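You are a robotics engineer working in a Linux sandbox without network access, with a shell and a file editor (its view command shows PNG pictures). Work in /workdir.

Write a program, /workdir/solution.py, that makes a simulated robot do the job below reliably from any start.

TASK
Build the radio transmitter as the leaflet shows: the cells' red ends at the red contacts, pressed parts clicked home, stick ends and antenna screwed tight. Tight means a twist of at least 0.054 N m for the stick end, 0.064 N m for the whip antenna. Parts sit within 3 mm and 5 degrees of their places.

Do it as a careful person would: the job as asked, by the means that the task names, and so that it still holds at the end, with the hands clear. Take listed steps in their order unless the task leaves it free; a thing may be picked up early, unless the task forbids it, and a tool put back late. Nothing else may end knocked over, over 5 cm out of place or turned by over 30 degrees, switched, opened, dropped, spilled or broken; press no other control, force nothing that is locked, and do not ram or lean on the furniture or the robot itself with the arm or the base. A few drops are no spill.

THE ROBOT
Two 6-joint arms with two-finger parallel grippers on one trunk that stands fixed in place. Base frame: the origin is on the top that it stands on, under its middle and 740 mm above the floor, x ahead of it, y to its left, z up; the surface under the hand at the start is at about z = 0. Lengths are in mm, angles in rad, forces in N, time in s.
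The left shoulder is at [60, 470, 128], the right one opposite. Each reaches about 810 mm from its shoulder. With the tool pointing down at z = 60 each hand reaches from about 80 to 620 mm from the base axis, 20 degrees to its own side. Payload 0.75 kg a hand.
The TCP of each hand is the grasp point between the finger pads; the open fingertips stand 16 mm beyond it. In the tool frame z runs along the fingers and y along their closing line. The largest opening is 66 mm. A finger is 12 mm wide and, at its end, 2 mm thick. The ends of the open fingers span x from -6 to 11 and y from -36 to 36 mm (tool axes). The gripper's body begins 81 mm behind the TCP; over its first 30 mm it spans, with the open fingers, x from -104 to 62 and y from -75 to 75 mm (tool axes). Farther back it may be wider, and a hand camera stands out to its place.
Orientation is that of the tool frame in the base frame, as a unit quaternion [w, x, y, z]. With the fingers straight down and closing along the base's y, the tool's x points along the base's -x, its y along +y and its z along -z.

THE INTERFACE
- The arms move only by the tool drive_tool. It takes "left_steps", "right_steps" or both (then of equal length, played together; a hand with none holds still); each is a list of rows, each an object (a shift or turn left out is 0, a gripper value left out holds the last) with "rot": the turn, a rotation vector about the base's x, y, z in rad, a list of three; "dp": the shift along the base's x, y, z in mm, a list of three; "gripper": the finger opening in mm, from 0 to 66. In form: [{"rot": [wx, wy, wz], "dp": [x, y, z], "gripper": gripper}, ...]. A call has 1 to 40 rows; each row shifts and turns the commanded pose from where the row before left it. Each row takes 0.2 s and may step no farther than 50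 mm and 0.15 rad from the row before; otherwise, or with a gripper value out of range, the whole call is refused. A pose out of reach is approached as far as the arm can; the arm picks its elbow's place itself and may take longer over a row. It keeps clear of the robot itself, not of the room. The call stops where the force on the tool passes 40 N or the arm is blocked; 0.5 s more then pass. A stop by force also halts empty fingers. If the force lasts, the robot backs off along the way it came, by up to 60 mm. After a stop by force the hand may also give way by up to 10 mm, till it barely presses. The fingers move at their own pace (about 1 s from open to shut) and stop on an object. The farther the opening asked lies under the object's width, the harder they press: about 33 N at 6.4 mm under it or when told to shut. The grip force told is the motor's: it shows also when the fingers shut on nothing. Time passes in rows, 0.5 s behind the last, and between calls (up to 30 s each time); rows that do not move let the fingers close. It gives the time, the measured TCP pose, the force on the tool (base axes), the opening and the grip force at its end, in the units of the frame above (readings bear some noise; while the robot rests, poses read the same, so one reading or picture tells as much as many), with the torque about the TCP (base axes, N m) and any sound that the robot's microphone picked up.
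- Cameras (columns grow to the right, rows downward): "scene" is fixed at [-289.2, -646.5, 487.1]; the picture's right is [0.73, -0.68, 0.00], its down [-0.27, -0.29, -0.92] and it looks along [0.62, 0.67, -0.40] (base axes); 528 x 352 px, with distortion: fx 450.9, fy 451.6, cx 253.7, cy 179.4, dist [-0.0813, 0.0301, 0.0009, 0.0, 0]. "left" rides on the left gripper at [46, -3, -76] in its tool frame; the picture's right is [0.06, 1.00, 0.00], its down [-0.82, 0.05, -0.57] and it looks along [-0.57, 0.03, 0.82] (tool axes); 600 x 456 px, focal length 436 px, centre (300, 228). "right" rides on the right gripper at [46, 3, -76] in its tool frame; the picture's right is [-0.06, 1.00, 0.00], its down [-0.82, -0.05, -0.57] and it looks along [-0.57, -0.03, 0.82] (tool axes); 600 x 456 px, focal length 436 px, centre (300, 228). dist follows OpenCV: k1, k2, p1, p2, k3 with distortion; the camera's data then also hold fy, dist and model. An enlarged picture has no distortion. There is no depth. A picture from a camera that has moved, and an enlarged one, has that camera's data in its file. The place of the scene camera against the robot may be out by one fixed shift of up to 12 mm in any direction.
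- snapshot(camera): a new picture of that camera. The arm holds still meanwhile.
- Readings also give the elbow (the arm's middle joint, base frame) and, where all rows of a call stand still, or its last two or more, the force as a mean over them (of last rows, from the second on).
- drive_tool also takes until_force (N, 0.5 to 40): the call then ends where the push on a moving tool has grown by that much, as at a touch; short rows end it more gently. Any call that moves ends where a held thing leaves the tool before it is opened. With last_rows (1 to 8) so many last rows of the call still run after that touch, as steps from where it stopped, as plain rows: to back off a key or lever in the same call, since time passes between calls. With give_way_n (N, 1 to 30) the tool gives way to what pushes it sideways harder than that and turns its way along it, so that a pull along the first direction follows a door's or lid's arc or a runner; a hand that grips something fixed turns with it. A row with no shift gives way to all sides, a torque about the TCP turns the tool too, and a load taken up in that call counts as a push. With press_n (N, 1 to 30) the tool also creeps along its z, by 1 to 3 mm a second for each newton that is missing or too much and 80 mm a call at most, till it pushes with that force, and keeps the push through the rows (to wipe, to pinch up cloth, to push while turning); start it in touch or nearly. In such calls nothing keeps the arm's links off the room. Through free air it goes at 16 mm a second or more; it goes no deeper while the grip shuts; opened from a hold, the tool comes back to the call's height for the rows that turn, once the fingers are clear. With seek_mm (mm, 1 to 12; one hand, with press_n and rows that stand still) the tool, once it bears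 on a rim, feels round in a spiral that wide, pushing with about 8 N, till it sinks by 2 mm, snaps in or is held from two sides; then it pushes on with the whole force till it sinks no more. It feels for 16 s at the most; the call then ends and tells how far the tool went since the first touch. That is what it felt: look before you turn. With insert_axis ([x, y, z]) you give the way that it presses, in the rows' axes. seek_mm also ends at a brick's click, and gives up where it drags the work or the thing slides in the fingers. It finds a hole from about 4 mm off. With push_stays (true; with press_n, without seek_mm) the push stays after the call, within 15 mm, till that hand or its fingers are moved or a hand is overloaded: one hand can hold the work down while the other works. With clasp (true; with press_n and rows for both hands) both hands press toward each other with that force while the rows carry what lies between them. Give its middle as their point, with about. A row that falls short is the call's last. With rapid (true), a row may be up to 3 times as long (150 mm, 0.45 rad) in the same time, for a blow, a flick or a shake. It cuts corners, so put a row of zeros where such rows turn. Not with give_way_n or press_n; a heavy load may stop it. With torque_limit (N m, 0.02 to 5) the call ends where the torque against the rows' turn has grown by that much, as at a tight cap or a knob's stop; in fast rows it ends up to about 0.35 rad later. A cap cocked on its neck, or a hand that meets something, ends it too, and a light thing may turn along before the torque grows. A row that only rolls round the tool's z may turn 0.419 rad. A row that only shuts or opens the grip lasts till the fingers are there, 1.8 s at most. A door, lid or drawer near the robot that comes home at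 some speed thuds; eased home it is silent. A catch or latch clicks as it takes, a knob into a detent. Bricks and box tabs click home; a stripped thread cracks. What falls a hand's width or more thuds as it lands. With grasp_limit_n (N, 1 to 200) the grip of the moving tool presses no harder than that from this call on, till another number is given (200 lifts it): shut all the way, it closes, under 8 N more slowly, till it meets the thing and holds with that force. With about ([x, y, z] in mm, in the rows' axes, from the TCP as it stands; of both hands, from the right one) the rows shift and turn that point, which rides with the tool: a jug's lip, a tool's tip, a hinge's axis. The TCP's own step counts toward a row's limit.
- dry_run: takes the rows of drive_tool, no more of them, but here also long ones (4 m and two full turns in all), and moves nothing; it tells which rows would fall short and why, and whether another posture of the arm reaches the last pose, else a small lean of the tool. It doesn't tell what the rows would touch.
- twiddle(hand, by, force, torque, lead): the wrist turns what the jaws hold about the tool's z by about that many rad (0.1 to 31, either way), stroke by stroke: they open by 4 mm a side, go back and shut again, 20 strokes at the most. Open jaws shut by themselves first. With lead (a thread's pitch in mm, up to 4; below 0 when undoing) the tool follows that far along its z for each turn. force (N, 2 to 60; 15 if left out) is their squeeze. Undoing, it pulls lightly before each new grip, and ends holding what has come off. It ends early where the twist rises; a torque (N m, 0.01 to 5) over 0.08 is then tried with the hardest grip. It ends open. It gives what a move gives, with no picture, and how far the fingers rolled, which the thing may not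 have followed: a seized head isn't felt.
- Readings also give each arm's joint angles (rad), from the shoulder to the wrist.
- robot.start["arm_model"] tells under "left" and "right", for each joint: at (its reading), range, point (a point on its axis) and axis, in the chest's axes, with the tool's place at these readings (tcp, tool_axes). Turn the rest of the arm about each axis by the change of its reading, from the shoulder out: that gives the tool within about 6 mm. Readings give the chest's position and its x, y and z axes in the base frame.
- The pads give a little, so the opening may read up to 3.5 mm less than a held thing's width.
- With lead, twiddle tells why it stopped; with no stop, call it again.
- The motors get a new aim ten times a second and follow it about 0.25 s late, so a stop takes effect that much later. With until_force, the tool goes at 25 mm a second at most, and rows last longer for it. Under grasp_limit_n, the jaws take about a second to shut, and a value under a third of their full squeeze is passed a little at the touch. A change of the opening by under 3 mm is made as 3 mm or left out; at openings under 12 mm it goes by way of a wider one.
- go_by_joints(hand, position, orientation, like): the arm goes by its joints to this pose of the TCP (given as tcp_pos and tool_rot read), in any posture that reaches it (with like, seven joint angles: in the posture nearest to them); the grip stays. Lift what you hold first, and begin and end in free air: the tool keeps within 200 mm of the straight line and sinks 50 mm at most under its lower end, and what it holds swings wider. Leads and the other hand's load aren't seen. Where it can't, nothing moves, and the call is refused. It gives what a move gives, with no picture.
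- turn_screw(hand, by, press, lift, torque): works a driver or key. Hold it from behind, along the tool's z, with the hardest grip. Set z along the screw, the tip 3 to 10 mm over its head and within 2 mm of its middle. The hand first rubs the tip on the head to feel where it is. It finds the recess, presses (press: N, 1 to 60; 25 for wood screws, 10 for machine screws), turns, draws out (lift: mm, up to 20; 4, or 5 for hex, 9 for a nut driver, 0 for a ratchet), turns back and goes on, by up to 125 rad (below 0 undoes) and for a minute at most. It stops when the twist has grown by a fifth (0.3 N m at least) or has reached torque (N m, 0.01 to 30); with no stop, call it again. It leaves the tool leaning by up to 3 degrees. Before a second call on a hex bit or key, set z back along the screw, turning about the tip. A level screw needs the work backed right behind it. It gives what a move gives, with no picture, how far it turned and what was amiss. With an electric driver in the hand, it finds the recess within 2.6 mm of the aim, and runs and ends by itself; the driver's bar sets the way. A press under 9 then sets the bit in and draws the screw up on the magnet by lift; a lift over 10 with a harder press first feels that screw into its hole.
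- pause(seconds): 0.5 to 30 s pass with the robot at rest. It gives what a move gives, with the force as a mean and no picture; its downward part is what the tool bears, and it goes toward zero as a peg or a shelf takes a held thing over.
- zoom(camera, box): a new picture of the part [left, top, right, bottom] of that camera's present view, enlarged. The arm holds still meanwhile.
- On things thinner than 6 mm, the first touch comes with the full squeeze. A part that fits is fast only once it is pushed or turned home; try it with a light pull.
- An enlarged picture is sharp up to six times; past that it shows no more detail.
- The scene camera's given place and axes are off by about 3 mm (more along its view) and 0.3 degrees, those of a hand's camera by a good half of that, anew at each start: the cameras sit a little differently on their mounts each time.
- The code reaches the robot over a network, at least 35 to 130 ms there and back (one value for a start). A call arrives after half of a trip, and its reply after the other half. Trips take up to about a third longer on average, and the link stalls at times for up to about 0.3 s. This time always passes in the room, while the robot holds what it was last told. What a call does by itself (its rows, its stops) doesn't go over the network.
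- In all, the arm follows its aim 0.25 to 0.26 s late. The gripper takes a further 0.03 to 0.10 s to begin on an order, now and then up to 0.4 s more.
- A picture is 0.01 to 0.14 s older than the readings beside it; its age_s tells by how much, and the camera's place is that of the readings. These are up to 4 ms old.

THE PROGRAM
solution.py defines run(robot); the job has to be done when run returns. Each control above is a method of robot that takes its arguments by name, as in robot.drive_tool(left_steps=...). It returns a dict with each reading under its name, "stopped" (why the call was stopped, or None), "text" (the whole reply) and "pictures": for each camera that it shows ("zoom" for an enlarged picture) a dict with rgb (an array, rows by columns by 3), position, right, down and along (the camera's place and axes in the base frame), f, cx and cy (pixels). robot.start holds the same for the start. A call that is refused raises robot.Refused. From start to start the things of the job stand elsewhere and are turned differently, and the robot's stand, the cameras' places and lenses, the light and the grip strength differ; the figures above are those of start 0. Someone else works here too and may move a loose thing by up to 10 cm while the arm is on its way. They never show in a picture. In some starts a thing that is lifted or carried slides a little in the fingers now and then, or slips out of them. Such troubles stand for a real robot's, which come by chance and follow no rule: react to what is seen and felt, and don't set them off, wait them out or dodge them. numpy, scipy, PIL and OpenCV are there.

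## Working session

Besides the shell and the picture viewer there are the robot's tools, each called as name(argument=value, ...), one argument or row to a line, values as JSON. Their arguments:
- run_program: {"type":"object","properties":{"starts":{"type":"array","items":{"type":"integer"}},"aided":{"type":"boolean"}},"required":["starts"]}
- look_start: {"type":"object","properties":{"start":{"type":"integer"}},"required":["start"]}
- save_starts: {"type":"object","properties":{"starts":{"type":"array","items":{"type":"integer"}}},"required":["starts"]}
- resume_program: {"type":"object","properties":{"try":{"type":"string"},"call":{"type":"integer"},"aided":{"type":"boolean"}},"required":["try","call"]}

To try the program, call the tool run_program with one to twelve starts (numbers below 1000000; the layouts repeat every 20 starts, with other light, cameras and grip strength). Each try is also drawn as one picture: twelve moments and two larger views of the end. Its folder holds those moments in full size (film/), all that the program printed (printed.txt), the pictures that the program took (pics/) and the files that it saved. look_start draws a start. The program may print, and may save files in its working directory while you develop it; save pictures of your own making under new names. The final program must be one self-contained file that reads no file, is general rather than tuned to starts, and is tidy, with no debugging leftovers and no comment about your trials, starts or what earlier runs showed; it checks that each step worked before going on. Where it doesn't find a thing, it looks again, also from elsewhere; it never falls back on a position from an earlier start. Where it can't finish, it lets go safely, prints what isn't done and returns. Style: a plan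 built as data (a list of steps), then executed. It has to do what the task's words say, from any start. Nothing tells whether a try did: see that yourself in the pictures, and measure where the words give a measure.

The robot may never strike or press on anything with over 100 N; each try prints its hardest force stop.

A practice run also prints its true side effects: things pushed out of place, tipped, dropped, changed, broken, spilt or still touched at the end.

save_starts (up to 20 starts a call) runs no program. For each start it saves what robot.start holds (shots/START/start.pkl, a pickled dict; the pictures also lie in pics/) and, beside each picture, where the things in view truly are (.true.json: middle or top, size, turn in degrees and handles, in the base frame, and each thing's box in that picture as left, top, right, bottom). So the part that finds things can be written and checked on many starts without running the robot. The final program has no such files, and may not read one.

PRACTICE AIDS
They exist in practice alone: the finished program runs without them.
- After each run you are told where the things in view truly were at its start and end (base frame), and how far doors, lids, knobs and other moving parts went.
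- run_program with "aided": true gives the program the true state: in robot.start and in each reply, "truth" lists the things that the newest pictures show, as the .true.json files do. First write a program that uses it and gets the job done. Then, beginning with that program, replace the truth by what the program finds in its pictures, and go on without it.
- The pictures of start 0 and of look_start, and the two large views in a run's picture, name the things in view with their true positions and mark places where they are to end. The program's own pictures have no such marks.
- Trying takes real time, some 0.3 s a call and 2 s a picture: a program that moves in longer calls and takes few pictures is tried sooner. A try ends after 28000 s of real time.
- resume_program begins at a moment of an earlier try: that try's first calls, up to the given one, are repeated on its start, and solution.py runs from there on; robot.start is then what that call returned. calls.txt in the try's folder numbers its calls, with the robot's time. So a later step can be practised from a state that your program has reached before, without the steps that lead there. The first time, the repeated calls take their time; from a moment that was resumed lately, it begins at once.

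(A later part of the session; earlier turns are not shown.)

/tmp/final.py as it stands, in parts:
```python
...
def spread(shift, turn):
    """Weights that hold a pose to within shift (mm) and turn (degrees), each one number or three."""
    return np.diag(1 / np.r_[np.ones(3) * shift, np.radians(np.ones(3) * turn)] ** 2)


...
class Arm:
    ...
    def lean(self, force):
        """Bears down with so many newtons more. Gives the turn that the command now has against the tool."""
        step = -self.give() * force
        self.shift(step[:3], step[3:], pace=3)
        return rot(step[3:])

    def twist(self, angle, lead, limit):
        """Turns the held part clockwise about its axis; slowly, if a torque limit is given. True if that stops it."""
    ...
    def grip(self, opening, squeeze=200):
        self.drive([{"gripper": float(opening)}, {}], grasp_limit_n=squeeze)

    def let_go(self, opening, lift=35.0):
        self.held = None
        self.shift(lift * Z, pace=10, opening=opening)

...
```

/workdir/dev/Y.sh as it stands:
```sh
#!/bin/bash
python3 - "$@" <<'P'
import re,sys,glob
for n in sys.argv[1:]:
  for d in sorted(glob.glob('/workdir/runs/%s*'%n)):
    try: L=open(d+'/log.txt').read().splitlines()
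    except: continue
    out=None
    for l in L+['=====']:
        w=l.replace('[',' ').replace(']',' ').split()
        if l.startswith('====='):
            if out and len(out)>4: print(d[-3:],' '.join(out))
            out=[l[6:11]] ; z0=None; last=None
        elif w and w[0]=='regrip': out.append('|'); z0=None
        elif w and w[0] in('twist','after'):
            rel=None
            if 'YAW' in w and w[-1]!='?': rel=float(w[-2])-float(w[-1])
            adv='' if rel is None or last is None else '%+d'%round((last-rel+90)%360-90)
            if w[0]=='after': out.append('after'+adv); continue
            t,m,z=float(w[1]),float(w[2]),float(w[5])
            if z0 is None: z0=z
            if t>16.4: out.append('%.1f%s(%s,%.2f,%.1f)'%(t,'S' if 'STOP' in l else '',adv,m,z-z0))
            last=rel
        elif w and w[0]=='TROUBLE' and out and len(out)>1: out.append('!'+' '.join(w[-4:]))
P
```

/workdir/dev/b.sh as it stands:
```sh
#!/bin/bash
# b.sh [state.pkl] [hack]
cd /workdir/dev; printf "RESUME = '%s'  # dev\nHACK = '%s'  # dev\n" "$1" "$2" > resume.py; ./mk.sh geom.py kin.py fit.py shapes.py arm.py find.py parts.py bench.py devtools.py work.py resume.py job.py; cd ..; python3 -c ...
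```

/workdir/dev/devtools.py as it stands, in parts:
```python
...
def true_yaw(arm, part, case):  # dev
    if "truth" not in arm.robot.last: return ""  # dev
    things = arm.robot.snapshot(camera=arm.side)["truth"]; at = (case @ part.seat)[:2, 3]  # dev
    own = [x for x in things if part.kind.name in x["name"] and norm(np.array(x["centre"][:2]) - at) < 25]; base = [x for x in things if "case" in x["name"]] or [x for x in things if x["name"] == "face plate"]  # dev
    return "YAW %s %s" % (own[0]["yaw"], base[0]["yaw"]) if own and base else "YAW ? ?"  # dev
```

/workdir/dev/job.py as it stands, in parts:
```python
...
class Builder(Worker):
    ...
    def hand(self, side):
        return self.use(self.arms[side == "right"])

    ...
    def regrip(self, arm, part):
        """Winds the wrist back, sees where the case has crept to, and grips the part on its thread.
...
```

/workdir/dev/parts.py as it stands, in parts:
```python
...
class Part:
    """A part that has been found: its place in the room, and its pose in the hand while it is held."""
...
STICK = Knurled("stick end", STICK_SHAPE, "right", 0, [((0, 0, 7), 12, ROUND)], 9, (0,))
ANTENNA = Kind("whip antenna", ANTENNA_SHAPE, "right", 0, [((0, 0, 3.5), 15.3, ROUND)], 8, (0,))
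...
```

run_program(
  starts=[145,146,147,148,149,150,151,152,153,154],
  aided=true,
)

```text
start 145: the program ran to its end; ended at 1074 s after 885 calls; force stops 0; side effects: none; picture: runs/065_start145/film.png
truly, at the start (base frame, mm): transmitter case middle [286.0, 13.0, 22.0], turned 88.0 degrees; red gimbal middle [240.0, -171.0, 28.0], turned 101.0 degrees; blue gimbal middle [313.0, -167.0, 28.0], turned 108.0 degrees; face plate middle [355.0, 318.0, 19.0], turned 95.0 degrees; screen middle [191.0, 285.0, 12.0], turned -118.0 degrees; radio module middle [268.0, 182.0, 14.0], turned 3.0 degrees; stick end middle [252.0, -268.0, 12.0], turned 120.0 degrees; trim knob middle [383.0, -209.0, 13.0], turned 41.0 degrees; round cell middle [170.0, -202.0, 9.0], turned -180.0 degrees; stick end middle [300.0, -285.0, 12.0], turned -114.0 degrees; round cell middle [170.0, -281.0, 9.0], turned -164.0 degrees; whip antenna middle [399.0, -174.0, 40.0], turned 0.0 degrees; gimbal tray middle [319.0, -244.0, 8.0], turned 0.0 degrees; transmitter leaflet middle [562.0, 16.0, 133.0], turned -87.0 degrees; face plate tray middle [280.0, 256.0, 7.0], turned -84.0 degrees
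truly, at the end (base frame, mm): transmitter case middle [238.0, -31.0, 22.0], turned 178.0 degrees; red gimbal middle [288.0, -53.0, 28.0], turned 87.0 degrees; blue gimbal middle [188.0, -49.0, 28.0], turned 177.0 degrees; face plate middle [238.0, -31.0, 36.0], turned 178.0 degrees; screen middle [240.0, 5.0, 39.0], turned -2.0 degrees; stick end middle [288.0, -53.0, 52.0], turned -139.0 degrees; trim knob middle [310.0, -88.0, 43.0], turned 128.0 degrees; stick end middle [188.0, -49.0, 52.0], turned -31.0 degrees; trim knob middle [163.0, -82.0, 43.0], turned 84.0 degrees; whip antenna middle [237.0, -85.0, 71.0], turned 102.0 degrees; face plate tray middle [279.0, 259.0, 7.0], turned -85.0 degrees; gimbal tray middle [316.0, -246.0, 8.0], turned 0.0 degrees
the transmitter is built

start 146: the program ran to its end; ended at 1082 s after 928 calls; force stops 0; side effects: none; picture: runs/065_start146/film.png
truly, at the start (base frame, mm): transmitter case middle [342.0, 9.0, 22.0], turned -104.0 degrees; red gimbal middle [362.0, -174.0, 28.0], turned -88.0 degrees; blue gimbal middle [315.0, -329.0, 28.0], turned -89.0 degrees; face plate middle [357.0, 364.0, 20.0], turned -96.0 degrees; screen middle [240.0, 323.0, 12.0], turned -90.0 degrees; radio module middle [282.0, 197.0, 14.0], turned -23.0 degrees; stick end middle [319.0, -163.0, 11.0], turned -95.0 degrees; trim knob middle [162.0, -359.0, 8.0], turned -98.0 degrees; round cell middle [191.0, -191.0, 18.0], turned -169.0 degrees; stick end middle [335.0, -254.0, 11.0], turned 151.0 degrees; trim knob middle [394.0, -372.0, 8.0], turned -38.0 degrees; round cell middle [238.0, -332.0, 14.0], turned 30.0 degrees; whip antenna middle [366.0, -319.0, 40.0], turned -89.0 degrees;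 gimbal tray middle [294.0, -241.0, 8.0], turned -88.0 degrees; transmitter leaflet middle [566.0, 62.0, 133.0], turned -88.0 degrees; face plate tray middle [318.0, 277.0, 7.0], turned -90.0 degrees
truly, at the end (base frame, mm): transmitter case middle [252.0, -22.0, 22.0], turned 180.0 degrees; red gimbal middle [302.0, -42.0, 28.0], turned 89.0 degrees; blue gimbal middle [202.0, -42.0, 28.0], turned 0.0 degrees; face plate middle [252.0, -22.0, 36.0], turned 180.0 degrees; screen middle [252.0, 14.0, 39.0], turned 0.0 degrees; stick end middle [302.0, -42.0, 52.0], turned 139.0 degrees; trim knob middle [178.0, -76.0, 43.0], turned -120.0 degrees; stick end middle [202.0, -42.0, 52.0], turned 159.0 degrees; trim knob middle [326.0, -77.0, 43.0], turned -179.0 degrees; whip antenna middle [252.0, -76.0, 71.0], turned -178.0 degrees; face plate tray middle [318.0, 277.0, 7.0], turned -90.0 degrees; gimbal tray middle [291.0, -243.0, 8.0], turned -90.0 degrees
the transmitter is built

start 147: the program ran to its end; ended at 1085 s after 937 calls; force stops 0; side effects: none; picture: runs/065_start147/film.png
truly, at the start (base frame, mm): transmitter case middle [298.0, 8.0, 22.0], turned 177.0 degrees; red gimbal middle [392.0, -164.0, 28.0], turned 91.0 degrees; blue gimbal middle [411.0, -242.0, 28.0], turned -178.0 degrees; face plate middle [308.0, 299.0, 19.0], turned -76.0 degrees; stick end middle [290.0, -112.0, 6.0], turned 102.0 degrees; trim knob middle [418.0, -290.0, 13.0], turned 84.0 degrees; round cell middle [168.0, -146.0, 9.0], turned 60.0 degrees; stick end middle [348.0, -160.0, 11.0], turned 3.0 degrees; trim knob middle [384.0, -373.0, 8.0], turned -125.0 degrees; round cell middle [225.0, -312.0, 14.0], turned -81.0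 degrees; whip antenna middle [390.0, -325.0, 40.0], turned -90.0 degrees; gimbal tray middle [320.0, -245.0, 8.0], turned -90.0 degrees; transmitter leaflet middle [561.0, 2.0, 133.0], turned -91.0 degrees; face plate tray middle [273.0, 291.0, 7.0], turned -76.0 degrees
truly, at the end (base frame, mm): transmitter case middle [249.0, -14.0, 22.0], turned 179.0 degrees; red gimbal middle [299.0, -35.0, 28.0], turned 88.0 degrees; blue gimbal middle [198.0, -33.0, 28.0], turned -1.0 degrees; face plate middle [249.0, -14.0, 36.0], turned 179.0 degrees; screen middle [250.0, 22.0, 39.0], turned -1.0 degrees; stick end middle [198.0, -33.0, 52.0], turned 23.0 degrees; trim knob middle [174.0, -66.0, 43.0], turned -93.0 degrees; stick end middle [299.0, -35.0, 52.0], turned 157.0 degrees; trim knob middle [322.0, -69.0, 43.0], turned -79.0 degrees; whip antenna middle [248.0, -68.0, 71.0], turned -34.0 degrees; face plate tray middle [273.0, 291.0, 7.0], turned -76.0 degrees; gimbal tray middle [318.0, -245.0, 8.0], turned -91.0 degrees
second trim knob: the trim knob has moved
the transmitter is built

start 148: the program ran to its end; ended at 1163 s after 1014 calls; force stops 0; side effects: none; picture: runs/065_start148/film.png
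truly, at the start (base frame, mm): transmitter case middle [265.0, 18.0, 22.0], turned -73.0 degrees; red gimbal middle [370.0, -179.0, 28.0], turned -90.0 degrees; blue gimbal middle [377.0, -250.0, 28.0], turned -139.0 degrees; face plate middle [352.0, 331.0, 20.0], turned 161.0 degrees; screen middle [198.0, 319.0, 12.0], turned -115.0 degrees; radio module middle [217.0, 202.0, 14.0], turned 55.0 degrees; stick end middle [228.0, -118.0, 6.0], turned 97.0 degrees; trim knob middle [203.0, -157.0, 13.0], turned 13.0 degrees; round cell middle [227.0, -193.0, 19.0], turned -90.0 degrees; stick end middle [258.0, -231.0, 12.0], turned -120.0 degrees; trim knob middle [270.0, -187.0, 13.0], turned 10.0 degrees; round cell middle [108.0, -267.0, 9.0], turned 90.0 degrees; gimbal tray middle [300.0, -245.0, 8.0], turned -90.0 degrees; transmitter leaflet middle [549.0, -79.0, 133.0], turned -90.0 degrees; face plate tray middle [285.0, 278.0, 7.0], turned -98.0 degrees
truly, at the end (base frame, mm): transmitter case middle [265.0, -19.0, 22.0], turned -179.0 degrees; red gimbal middle [316.0, -37.0, 28.0], turned 1.0 degrees; blue gimbal middle [216.0, -40.0, 28.0], turned 90.0 degrees; face plate middle [265.0, -19.0, 36.0], turned -179.0 degrees; screen middle [265.0, 17.0, 39.0], turned 2.0 degrees; stick end middle [316.0, -37.0, 52.0], turned 112.0 degrees; trim knob middle [193.0, -74.0, 43.0], turned 14.0 degrees; stick end middle [216.0, -40.0, 52.0], turned -179.0 degrees; trim knob middle [341.0, -71.0, 43.0], turned -14.0 degrees; whip antenna middle [267.0, -73.0, 71.0], turned -18.0 degrees; face plate tray middle [284.0, 278.0, 7.0], turned -98.0 degrees; gimbal tray middle [298.0, -247.0, 8.0], turned -91.0 degrees
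second cell: the cell has slid too far in the fingers
radio module: the radio module has moved
first stick end: the fingers don't get hold of the stick end
the transmitter is built

start 149: the program ran to its end; ended at 1065 s after 953 calls; force stops 0; side effects: none; picture: runs/065_start149/film.png
truly, at the start (base frame, mm): transmitter case middle [307.0, -17.0, 22.0], turned -5.0 degrees; red gimbal middle [371.0, -166.0, 28.0], turned -78.0 degrees; blue gimbal middle [388.0, -245.0, 28.0], turned -78.0 degrees; face plate middle [310.0, 242.0, 19.0], turned -110.0 degrees; screen middle [208.0, 302.0, 12.0], turned -107.0 degrees; radio module middle [184.0, 240.0, 14.0], turned -1.0 degrees; stick end middle [307.0, -118.0, 6.0], turned -79.0 degrees; trim knob middle [228.0, -209.0, 13.0], turned 95.0 degrees; round cell middle [171.0, -213.0, 9.0], turned -70.0 degrees; stick end middle [324.0, -235.0, 12.0], turned -132.0 degrees; trim knob middle [315.0, -185.0, 13.0], turned 142.0 degrees; round cell middle [174.0, -346.0, 9.0], turned 120.0 degrees; whip antenna middle [402.0, -309.0, 40.0], turned -78.0 degrees; transmitter leaflet middle [575.0, 9.0, 133.0], turned -89.0 degrees; gimbal tray middle [317.0, -246.0, 8.0], turned -78.0 degrees; face plate tray middle [270.0, 236.0, 7.0], turned -107.0 degrees
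truly, at the end (base frame, mm): transmitter case middle [252.0, -24.0, 22.0], turned 178.0 degrees; red gimbal middle [301.0, -46.0, 28.0], turned 87.0 degrees; blue gimbal middle [201.0, -41.0, 28.0], turned 87.0 degrees; face plate middle [252.0, -24.0, 36.0], turned 178.0 degrees; screen middle [254.0, 12.0, 39.0], turned -2.0 degrees; stick end middle [201.0, -41.0, 52.0], turned -26.0 degrees; trim knob middle [324.0, -81.0, 43.0], turned 134.0 degrees; stick end middle [301.0, -46.0, 52.0], turned -4.0 degrees; trim knob middle [176.0, -75.0, 43.0], turned -149.0 degrees; whip antenna middle [250.0, -78.0, 71.0], turned 40.0 degrees; face plate tray middle [270.0, 236.0, 7.0], turned -107.0 degrees; gimbal tray middle [313.0, -246.0, 8.0], turned -78.0 degrees
red gimbal: the red gimbal slipped out of the fingers
the transmitter is built

start 150: the program ran to its end; ended at 975 s after 828 calls; force stops 0; side effects: none; picture: runs/065_start150/film.png
truly, at the start (base frame, mm): transmitter case middle [246.0, 11.0, 22.0], turned -85.0 degrees; red gimbal middle [333.0, -194.0, 28.0], turned 165.0 degrees; blue gimbal middle [320.0, -259.0, 28.0], turned -90.0 degrees; face plate middle [285.0, 254.0, 19.0], turned -96.0 degrees; screen middle [176.0, 310.0, 12.0], turned -96.0 degrees; radio module middle [174.0, 182.0, 14.0], turned -60.0 degrees; stick end middle [250.0, -167.0, 16.0], turned -90.0 degrees; trim knob middle [313.0, -373.0, 8.0], turned 116.0 degrees; round cell middle [219.0, -115.0, 9.0], turned -1.0 degrees; stick end middle [250.0, -215.0, 16.0], turned -90.0 degrees; trim knob middle [350.0, -316.0, 13.0], turned -5.0 degrees; round cell middle [155.0, -263.0, 14.0], turned -93.0 degrees; whip antenna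 middle [320.0, -325.0, 40.0], turned -90.0 degrees; transmitter leaflet middle [502.0, 4.0, 133.0], turned -89.0 degrees; gimbal tray middle [250.0, -245.0, 8.0], turned -90.0 degrees; face plate tray middle [249.0, 258.0, 7.0], turned -96.0 degrees
truly, at the end (base frame, mm): transmitter case middle [222.0, -12.0, 22.0], turned -171.0 degrees; red gimbal middle [274.0, -24.0, 28.0], turned 9.0 degrees; blue gimbal middle [175.0, -40.0, 28.0], turned 8.0 degrees; face plate middle [222.0, -12.0, 36.0], turned -171.0 degrees; screen middle [216.0, 23.0, 39.0], turned 9.0 degrees; stick end middle [175.0, -40.0, 52.0], turned -127.0 degrees; trim knob middle [303.0, -54.0, 43.0], turned -171.0 degrees; stick end middle [274.0, -24.0, 52.0], turned -36.0 degrees; trim knob middle [157.0, -77.0, 43.0], turned -44.0 degrees; whip antenna middle [230.0, -66.0, 71.0], turned -105.0 degrees; face plate tray middle [249.0, 258.0, 7.0], turned -96.0 degrees; gimbal tray middle [243.0, -254.0, 8.0], turned -90.0 degrees
the transmitter is built

start 151: the program ran to its end; ended at 972 s after 837 calls; force stops 0; side effects: none; picture: runs/065_start151/film.png
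truly, at the start (base frame, mm): transmitter case middle [273.0, 84.0, 22.0], turned 29.0 degrees; red gimbal middle [411.0, -154.0, 28.0], turned -91.0 degrees; blue gimbal middle [409.0, -234.0, 28.0], turned -91.0 degrees; face plate middle [387.0, 331.0, 19.0], turned -100.0 degrees; screen middle [279.0, 363.0, 12.0], turned -154.0 degrees; radio module middle [276.0, 278.0, 14.0], turned -89.0 degrees; stick end middle [342.0, -140.0, 16.0], turned -91.0 degrees; trim knob middle [294.0, -172.0, 13.0], turned -118.0 degrees; round cell middle [241.0, -120.0, 18.0], turned -7.0 degrees; stick end middle [348.0, -218.0, 11.0], turned 11.0 degrees; trim knob middle [333.0, -180.0, 13.0], turned 6.0 degrees; round cell middle [299.0, -212.0, 15.0], turned 159.0 degrees; whip antenna middle [408.0, -300.0, 40.0], turned -91.0 degrees; gimbal tray middle [340.0, -218.0, 8.0], turned -91.0 degrees; face plate tray middle [352.0, 337.0, 7.0], turned -100.0 degrees; transmitter leaflet middle [619.0, 40.0, 133.0], turned -88.0 degrees
truly, at the end (base frame, mm): transmitter case middle [248.0, -15.0, 22.0], turned 178.0 degrees; red gimbal middle [297.0, -37.0, 28.0], turned 177.0 degrees; blue gimbal middle [197.0, -34.0, 28.0], turned 88.0 degrees; face plate middle [248.0, -15.0, 36.0], turned 178.0 degrees; screen middle [249.0, 21.0, 39.0], turned 178.0 degrees; stick end middle [297.0, -37.0, 52.0], turned -71.0 degrees; trim knob middle [320.0, -72.0, 43.0], turned -141.0 degrees; stick end middle [197.0, -34.0, 52.0], turned 19.0 degrees; trim knob middle [172.0, -67.0, 43.0], turned -133.0 degrees; whip antenna middle [246.0, -69.0, 71.0], turned 28.0 degrees; face plate tray middle [352.0, 337.0, 7.0], turned -100.0 degrees; gimbal tray middle [334.0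, -223.0, 8.0], turned -91.0 degrees
the transmitter is built

start 152: the program ran to its end; ended at 971 s after 873 calls; force stops 0; side effects: none; picture: runs/065_start152/film.png
truly, at the start (base frame, mm): transmitter case middle [385.0, 53.0, 22.0], turned -112.0 degrees; red gimbal middle [427.0, -151.0, 28.0], turned -93.0 degrees; blue gimbal middle [430.0, -213.0, 28.0], turned -89.0 degrees; face plate middle [410.0, 312.0, 19.0], turned -88.0 degrees; screen middle [295.0, 353.0, 12.0], turned -88.0 degrees; radio module middle [300.0, 258.0, 14.0], turned -88.0 degrees; stick end middle [358.0, -122.0, 16.0], turned -89.0 degrees; trim knob middle [399.0, -260.0, 13.0], turned 106.0 degrees; round cell middle [256.0, -99.0, 18.0], turned -28.0 degrees; stick end middle [359.0, -170.0, 16.0], turned -89.0 degrees; trim knob middle [269.0, -269.0, 13.0], turned 123.0 degrees; round cell middle [291.0, -190.0, 17.0], turned -76.0 degrees; whip antenna middle [431.0, -279.0, 40.0], turned -89.0 degrees; gimbal tray middle [359.0, -200.0, 8.0], turned -89.0 degrees; face plate tray middle [374.0, 311.0, 7.0], turned -88.0 degrees; transmitter leaflet middle [624.0, 90.0, 133.0], turned -90.0 degrees
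truly, at the end (base frame, mm): transmitter case middle [247.0, -4.0, 22.0], turned 177.0 degrees; red gimbal middle [296.0, -26.0, 28.0], turned -92.0 degrees; blue gimbal middle [195.0, -22.0, 28.0], turned 87.0 degrees; face plate middle [247.0, -4.0, 36.0], turned 177.0 degrees; screen middle [249.0, 32.0, 39.0], turned -3.0 degrees; stick end middle [195.0, -22.0, 52.0], turned -24.0 degrees; trim knob middle [318.0, -62.0, 43.0], turned 108.0 degrees; stick end middle [296.0, -26.0, 52.0], turned 111.0 degrees; trim knob middle [170.0, -54.0, 43.0], turned 143.0 degrees; whip antenna middle [244.0, -58.0, 71.0], turned 171.0 degrees; face plate tray middle [374.0, 311.0, 7.0], turned -88.0 degrees; gimbal tray middle [350.0, -210.0, 8.0], turned -87.0 degrees
the transmitter is built

start 153: the program ran to its end; ended at 1077 s after 900 calls; force stops 0; side effects: none; picture: runs/065_start153/film.png
truly, at the start (base frame, mm): transmitter case middle [348.0, 36.0, 22.0], turned 0.0 degrees; red gimbal middle [380.0, -206.0, 28.0], turned -105.0 degrees; blue gimbal middle [336.0, -282.0, 28.0], turned -79.0 degrees; face plate middle [338.0, 321.0, 20.0], turned 75.0 degrees; screen middle [196.0, 327.0, 12.0], turned 98.0 degrees; radio module middle [213.0, 219.0, 14.0], turned -92.0 degrees; stick end middle [354.0, -116.0, 6.0], turned -64.0 degrees; trim knob middle [431.0, -286.0, 8.0], turned -99.0 degrees; round cell middle [161.0, -144.0, 9.0], turned 133.0 degrees; stick end middle [273.0, -214.0, 11.0], turned 135.0 degrees; trim knob middle [339.0, -170.0, 13.0], turned 102.0 degrees; round cell middle [212.0, -283.0, 19.0], turned -105.0 degrees; whip antenna middle [343.0, -347.0, 40.0], turned -105.0 degrees; transmitter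 leaflet middle [560.0, 21.0, 133.0], turned -89.0 degrees; face plate tray middle [291.0, 266.0, 7.0], turned -92.0 degrees; gimbal tray middle [296.0, -252.0, 8.0], turned -105.0 degrees
truly, at the end (base frame, mm): transmitter case middle [256.0, -15.0, 22.0], turned 179.0 degrees; red gimbal middle [305.0, -36.0, 28.0], turned -1.0 degrees; blue gimbal middle [206.0, -34.0, 28.0], turned -2.0 degrees; face plate middle [256.0, -15.0, 36.0], turned 179.0 degrees; screen middle [256.0, 21.0, 39.0], turned 180.0 degrees; stick end middle [206.0, -34.0, 52.0], turned -24.0 degrees; trim knob middle [329.0, -70.0, 43.0], turned -102.0 degrees; stick end middle [305.0, -36.0, 52.0], turned -1.0 degrees; trim knob middle [181.0, -68.0, 43.0], turned -120.0 degrees; whip antenna middle [255.0, -69.0, 71.0], turned -132.0 degrees; face plate tray middle [289.0, 266.0, 7.0], turned -92.0 degrees; gimbal tray middle [292.0, -253.0, 8.0], turned -106.0 degrees
the transmitter is built

start 154: the program ran to its end; ended at 1052 s after 932 calls; force stops 0; side effects: none; picture: runs/065_start154/film.png
truly, at the start (base frame, mm): transmitter case middle [368.0, 73.0, 22.0], turned -165.0 degrees; red gimbal middle [452.0, -161.0, 28.0], turned -90.0 degrees; blue gimbal middle [348.0, -258.0, 28.0], turned -14.0 degrees; face plate middle [370.0, 321.0, 19.0], turned -101.0 degrees; screen middle [260.0, 421.0, 12.0], turned 56.0 degrees; radio module middle [238.0, 331.0, 14.0], turned -12.0 degrees; stick end middle [351.0, -130.0, 12.0], turned 84.0 degrees; trim knob middle [483.0, -266.0, 13.0], turned -79.0 degrees; round cell middle [220.0, -176.0, 9.0], turned 175.0 degrees; stick end middle [369.0, -199.0, 12.0], turned -111.0 degrees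; trim knob middle [242.0, -320.0, 8.0], turned -140.0 degrees; round cell middle [222.0, -265.0, 9.0], turned -3.0 degrees; whip antenna middle [452.0, -307.0, 40.0], turned -90.0 degrees; gimbal tray middle [382.0, -227.0, 8.0], turned -90.0 degrees; face plate tray middle [334.0, 328.0, 7.0], turned -101.0 degrees; transmitter leaflet middle [626.0, 19.0, 133.0], turned -90.0 degrees
truly, at the end (base frame, mm): transmitter case middle [243.0, -14.0, 22.0], turned 179.0 degrees; red gimbal middle [293.0, -35.0, 28.0], turned 179.0 degrees; blue gimbal middle [193.0, -34.0, 28.0], turned 179.0 degrees; face plate middle [243.0, -14.0, 36.0], turned 180.0 degrees; screen middle [244.0, 22.0, 39.0], turned 0.0 degrees; stick end middle [293.0, -35.0, 52.0], turned 158.0 degrees; trim knob middle [169.0, -68.0, 43.0], turned 81.0 degrees; stick end middle [193.0, -34.0, 52.0], turned 113.0 degrees; trim knob middle [317.0, -69.0, 43.0], turned -156.0 degrees; whip antenna middle [243.0, -68.0, 71.0], turned -36.0 degrees; face plate tray middle [332.0, 329.0, 7.0], turned -101.0 degrees; gimbal tray middle [379.0, -227.0, 8.0], turned -91.0 degrees
the transmitter is built
```

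```bash
cd /workdir/dev; cp old3/final_062.py ../solution.py; ./Y.sh 065 | cut -c1-260; grep -h "heard" ../runs/065*/log.txt | sed 's/.*heard/heard/' | sort | uniq -c
```

```text
145 first | | | | 17.1(+55,0.00,0.0) 17.9(+53,0.01,-0.1) 18.8S(+50,0.07,0.0) 18.9S(+0,-0.03,-0.1) 19.8(+2,0.21,-0.6) after-1
145 secon | | | | 17.1(+55,0.05,0.0) 17.9(+52,0.02,0.5) 18.7S(+44,0.00,0.3) 18.8S(-1,0.00,0.1) 19.7(+3,0.18,-0.8) after+0
145 whip  | | | | 17.1(+55,0.04,0.0) 17.9(+52,0.03,-0.1) 18.5S(+34,-0.10,-0.3) 18.6S(+5,-0.07,-0.3) 19.5(+0,0.25,-0.7) after+0
146 first | | | | 17.0(+55,0.06,0.0) 17.9(+53,0.07,0.1) 18.7S(+40,0.03,-0.1) 18.7S(-1,0.01,-0.1) 19.6(+2,0.17,-0.4) after+0
146 secon | | | | 17.0(+56,0.08,0.0) 17.9(+52,0.07,-0.3) 18.8(+32,0.11,-1.5) 19.7(+0,0.09,-3.2) after-1
146 whip  | | | | 17.0(+54,0.08,0.0) 17.9(+54,-0.01,-0.2) 18.5S(+35,-0.04,-0.2) 18.8S(+11,0.02,-0.4) 19.6(+0,0.24,-0.8) after+0
147 first | | | | 17.1(+56,-0.01,0.0) 18.0(+52,0.02,-0.3) 18.4S(+25,-0.08,-0.1) 18.4S(+2,0.01,0.0) 19.3(+2,0.16,-0.6) after-1
147 secon | | | | 17.1(+55,0.03,0.0) 18.0(+52,0.07,0.0) 18.9(+39,0.08,-0.9) 19.5S(-1,-0.01,-2.1) 19.6S(-2,-0.01,-2.2) 20.4(+3,0.11,-3.2) after-2
147 whip  | | | | 17.1(+56,0.05,0.0) 17.9(+53,0.05,-0.1) 18.7S(+42,-0.01,-0.4) 18.8S(+0,0.05,-0.4) 19.6(+0,0.18,-0.8) after+0
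148 first | | | | 17.0(+55,0.04,0.0) 17.9(+52,0.07,0.2) 18.8(+26,0.10,-0.8) 19.7(+0,0.04,-3.9) after-1
148 secon | | | | 17.0(+52,0.05,0.0) 17.9(+53,0.05,0.0) 18.8(+52,0.13,-0.1) 19.7(+9,0.10,-1.3) 20.6(+0,0.14,-2.5) 21.5(+0,0.13,-3.9) after+0
148 whip  | | | | 17.0(+54,0.05,0.0) 17.9(+53,-0.01,-0.2) 18.2S(+20,-0.14,-0.2) 18.4S(+5,-0.05,-0.2) 19.2(+0,0.20,-0.4) after+0
149 first | | | | 17.1(+54,-0.01,0.0) 17.9(+53,-0.01,-0.2) 18.8S(+47,-0.15,-0.4) 18.9S(+0,-0.06,-0.5) 19.8(+3,0.13,-1.1) after-1
149 secon | | | | 17.1(+55,0.02,0.0) 18.0(+53,0.03,0.3) 18.7S(+35,-0.01,0.2) 18.8S(-2,0.00,-0.0) 19.6(+3,0.11,-1.0) after+0
149 whip  | | | | 17.0(+55,0.04,0.0) 17.9(+54,0.04,-0.4) 18.8(+51,0.06,-0.4) 18.9S(+2,-0.01,-0.9) 19.0S(+0,-0.01,-1.0) 19.9(+0,0.10,-1.6) after+0
150 first | | | | 17.1(+55,0.02,0.0) 18.0(+52,0.06,0.3) 18.7S(+39,0.05,-0.2) 18.7S(+1,0.02,-0.2) 19.6(+1,0.18,-0.5) after-1
150 secon | | | | 17.0(+55,0.01,0.0) 17.9(+53,0.00,-0.1) 18.6S(+41,-0.10,-0.1) 18.9S(+9,-0.02,-0.4) 19.7(+0,0.18,-1.1) after+0
150 whip  | | | | 17.1(+54,0.01,0.0) 18.0(+52,0.06,0.1) 18.4S(+22,-0.05,0.1) 18.4S(+0,0.00,-0.0) 19.3(+0,0.28,-0.1) after+0
151 first | | | | 17.0(+57,0.00,0.0) 17.9(+52,0.08,0.0) 18.4S(+28,0.03,-0.3) 18.5S(-3,0.01,-0.3) 19.4(+3,0.08,-0.8) after+0
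151 secon | | | | 17.1(+56,0.03,0.0) 18.0(+52,0.03,-0.2) 18.9(+38,0.08,-1.0) 19.8(+1,0.09,-2.0) 20.7(+0,0.01,-4.4) after-2
151 whip  | | | | 17.1(+53,0.07,0.0) 17.9(+54,0.05,-0.2) 18.4S(+21,0.05,-0.5) 18.4S(+0,0.00,-0.6) 19.3(+1,0.17,-0.9) after-1
152 first | | | | 17.0(+55,0.03,0.0) 17.9(+52,0.00,0.3) 18.8(+31,0.02,-0.6) 19.7(+0,0.05,-2.0) 20.1S(+0,0.00,-2.4) 20.1S(-2,0.00,-2.5) after+0
152 secon | | | | 17.0(+56,0.03,0.0) 17.9(+53,0.06,0.0) 18.8(+38,0.16,-0.3) 19.7(+0,0.10,-2.0) 20.6(+0,0.09,-5.2) after-1
152 whip  | | | | 17.1(+51,0.01,0.0) 18.0(+53,0.02,-0.3) 18.4S(+25,-0.10,-0.3) 19.1S(+12,-0.05,-0.4) 19.9(+0,0.19,-0.7) after+0
153 first | | | | 17.1(+53,-0.03,0.0) 18.0(+53,0.01,0.3) 18.9(+51,0.06,-0.2) 19.8(+3,0.15,-1.6) 20.7(+0,0.15,-3.0) after-2
153 secon | | | | 17.0(+53,0.05,0.0) 17.9(+52,0.03,-0.2) 18.6S(+41,-0.01,-0.1) 18.7S(-3,-0.01,-0.3) 19.6(+3,0.19,-1.0) after+0
153 whip  | | | | 17.1(+53,-0.03,0.0) 17.9(+54,0.04,-0.1) 18.8(+50,0.13,-0.4) 18.9S(+0,-0.03,-0.7) 18.9S(+0,0.00,-0.7) 19.8(+0,0.19,-1.0) after+0
154 first | | | | 17.1(+55,0.04,0.0) 18.0(+53,0.05,0.0) 18.9(+24,0.08,-0.9) 19.3S(-2,-0.03,-1.7) 20.0S(+1,0.02,-2.7) 20.9(+2,0.14,-4.6) after-1
154 secon | | | | 17.1(+55,0.05,0.0) 18.0(+52,0.04,0.1) 18.9(+36,0.20,-0.8) 19.8(+1,0.13,-2.3) 20.7(+0,0.07,-4.2) after-2
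154 whip  | | | | 17.1(+55,0.06,0.0) 18.0(+52,0.00,-0.1) 18.6S(+35,-0.12,0.0) 18.7S(+6,-0.05,-0.0) 19.6(+1,0.24,-0.7) after-1
     70 heard: snap
```

```bash
cd /workdir/dev; cat > tight2.py <<'E'
def over_all(b):
    arm = b.hand("right")
    for kind in ANTENNA, STICK:
        for seat in b.mounted[kind]:
            part = Part(kind, b.case @ seat, spread(1, 1)); part.seat, part.width = seat, kind.grips[0][1]
            part.turned = 30
            b.regrip(arm, part)
            arm.grip(0, 200)
            print(kind.name, "grip", arm.reply["right_finger_force"], true_yaw(arm, part, b.case))
            lead, arm.heard, out = arm.lean(6), [], []
            for k in range(8):
                arm.twist(0.13, lead, 0)
                out.append("%.2f" % arm.reply["right_torque"][2])
            print("  ", *out, arm.heard, true_yaw(arm, part, b.case))
            arm.let_go(part.width + 9, 35)
over_all(BUILDER)
E
./b.sh /workdir/runs/061_start129/state_15.pkl 'globals()["BUILDER"] = builder; exec(open("/workdir/dev/tight2.py").read(), globals())'
```

```text
(no output)
```

resume_program(
  try="061_start129",
  call=1081,
  aided=true,
)

```text
start 129: the program ran to its end; ended at 1383 s after 67 calls; force stops 0; side effects: none; picture: runs/066_start129/film.png
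truly, at the start (base frame, mm): transmitter case middle [307.0, -17.0, 22.0], turned -5.0 degrees; red gimbal middle [371.0, -166.0, 28.0], turned -78.0 degrees; blue gimbal middle [388.0, -244.0, 28.0], turned -78.0 degrees; face plate middle [310.0, 242.0, 19.0], turned -110.0 degrees; screen middle [208.0, 302.0, 12.0], turned -107.0 degrees; radio module middle [184.0, 240.0, 14.0], turned -1.0 degrees; stick end middle [307.0, -118.0, 6.0], turned -79.0 degrees; trim knob middle [228.0, -209.0, 13.0], turned 95.0 degrees; round cell middle [171.0, -213.0, 9.0], turned -70.0 degrees; stick end middle [324.0, -235.0, 12.0], turned -132.0 degrees; trim knob middle [315.0, -185.0, 13.0], turned 142.0 degrees; round cell middle [174.0, -346.0, 9.0], turned 120.0 degrees; whip antenna middle [403.0, -309.0, 40.0], turned -78.0 degrees; transmitter leaflet middle [575.0, 10.0, 133.0], turned -89.0 degrees; face plate tray middle [270.0, 237.0, 7.0], turned -107.0 degrees; gimbal tray middle [317.0, -246.0, 8.0], turned -78.0 degrees
truly, at the end (base frame, mm): transmitter case middle [249.0, -34.0, 22.0], turned 177.0 degrees; red gimbal middle [298.0, -57.0, 28.0], turned 87.0 degrees; blue gimbal middle [198.0, -52.0, 28.0], turned 87.0 degrees; face plate middle [249.0, -34.0, 36.0], turned 177.0 degrees; screen middle [251.0, 2.0, 39.0], turned -3.0 degrees; stick end middle [298.0, -57.0, 52.0], turned 134.0 degrees; trim knob middle [320.0, -92.0, 43.0], turned 115.0 degrees; stick end middle [198.0, -52.0, 52.0], turned 86.0 degrees; trim knob middle [173.0, -85.0, 43.0], turned -152.0 degrees; whip antenna middle [246.0, -88.0, 71.0], turned -70.0 degrees; face plate tray middle [269.0, 237.0, 7.0], turned -106.0 degrees; gimbal tray middle [313.0, -247.0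, 8.0], turned -79.0 degrees
whip antenna grip 33.7 YAW -68.0 179.0
   0.21 0.13 0.05 0.04 0.14 0.29 0.26 0.23 [] YAW -68.0 179.0
stick end grip 32.6 YAW 135.0 178.0
   -0.02 0.16 0.28 0.15 0.14 0.05 0.01 0.14 [] YAW 134.0 178.0
stick end grip 32.8 YAW 85.0 177.0
   0.14 0.06 0.03 0.06 0.24 0.13 0.16 0.13 [] YAW 84.0 177.0
the transmitter is built
```

```bash
cd /workdir/dev; python3 final.py /tmp/final.py; cp /tmp/final.py old3/final_067.py; ./b.sh; grep -n "^HACK\|^RESUME" ../solution.py
```

```text
unused local spots score
undefined set()
2054 lines
1823:RESUME = ''  # dev
1824:HACK = ''  # dev
```

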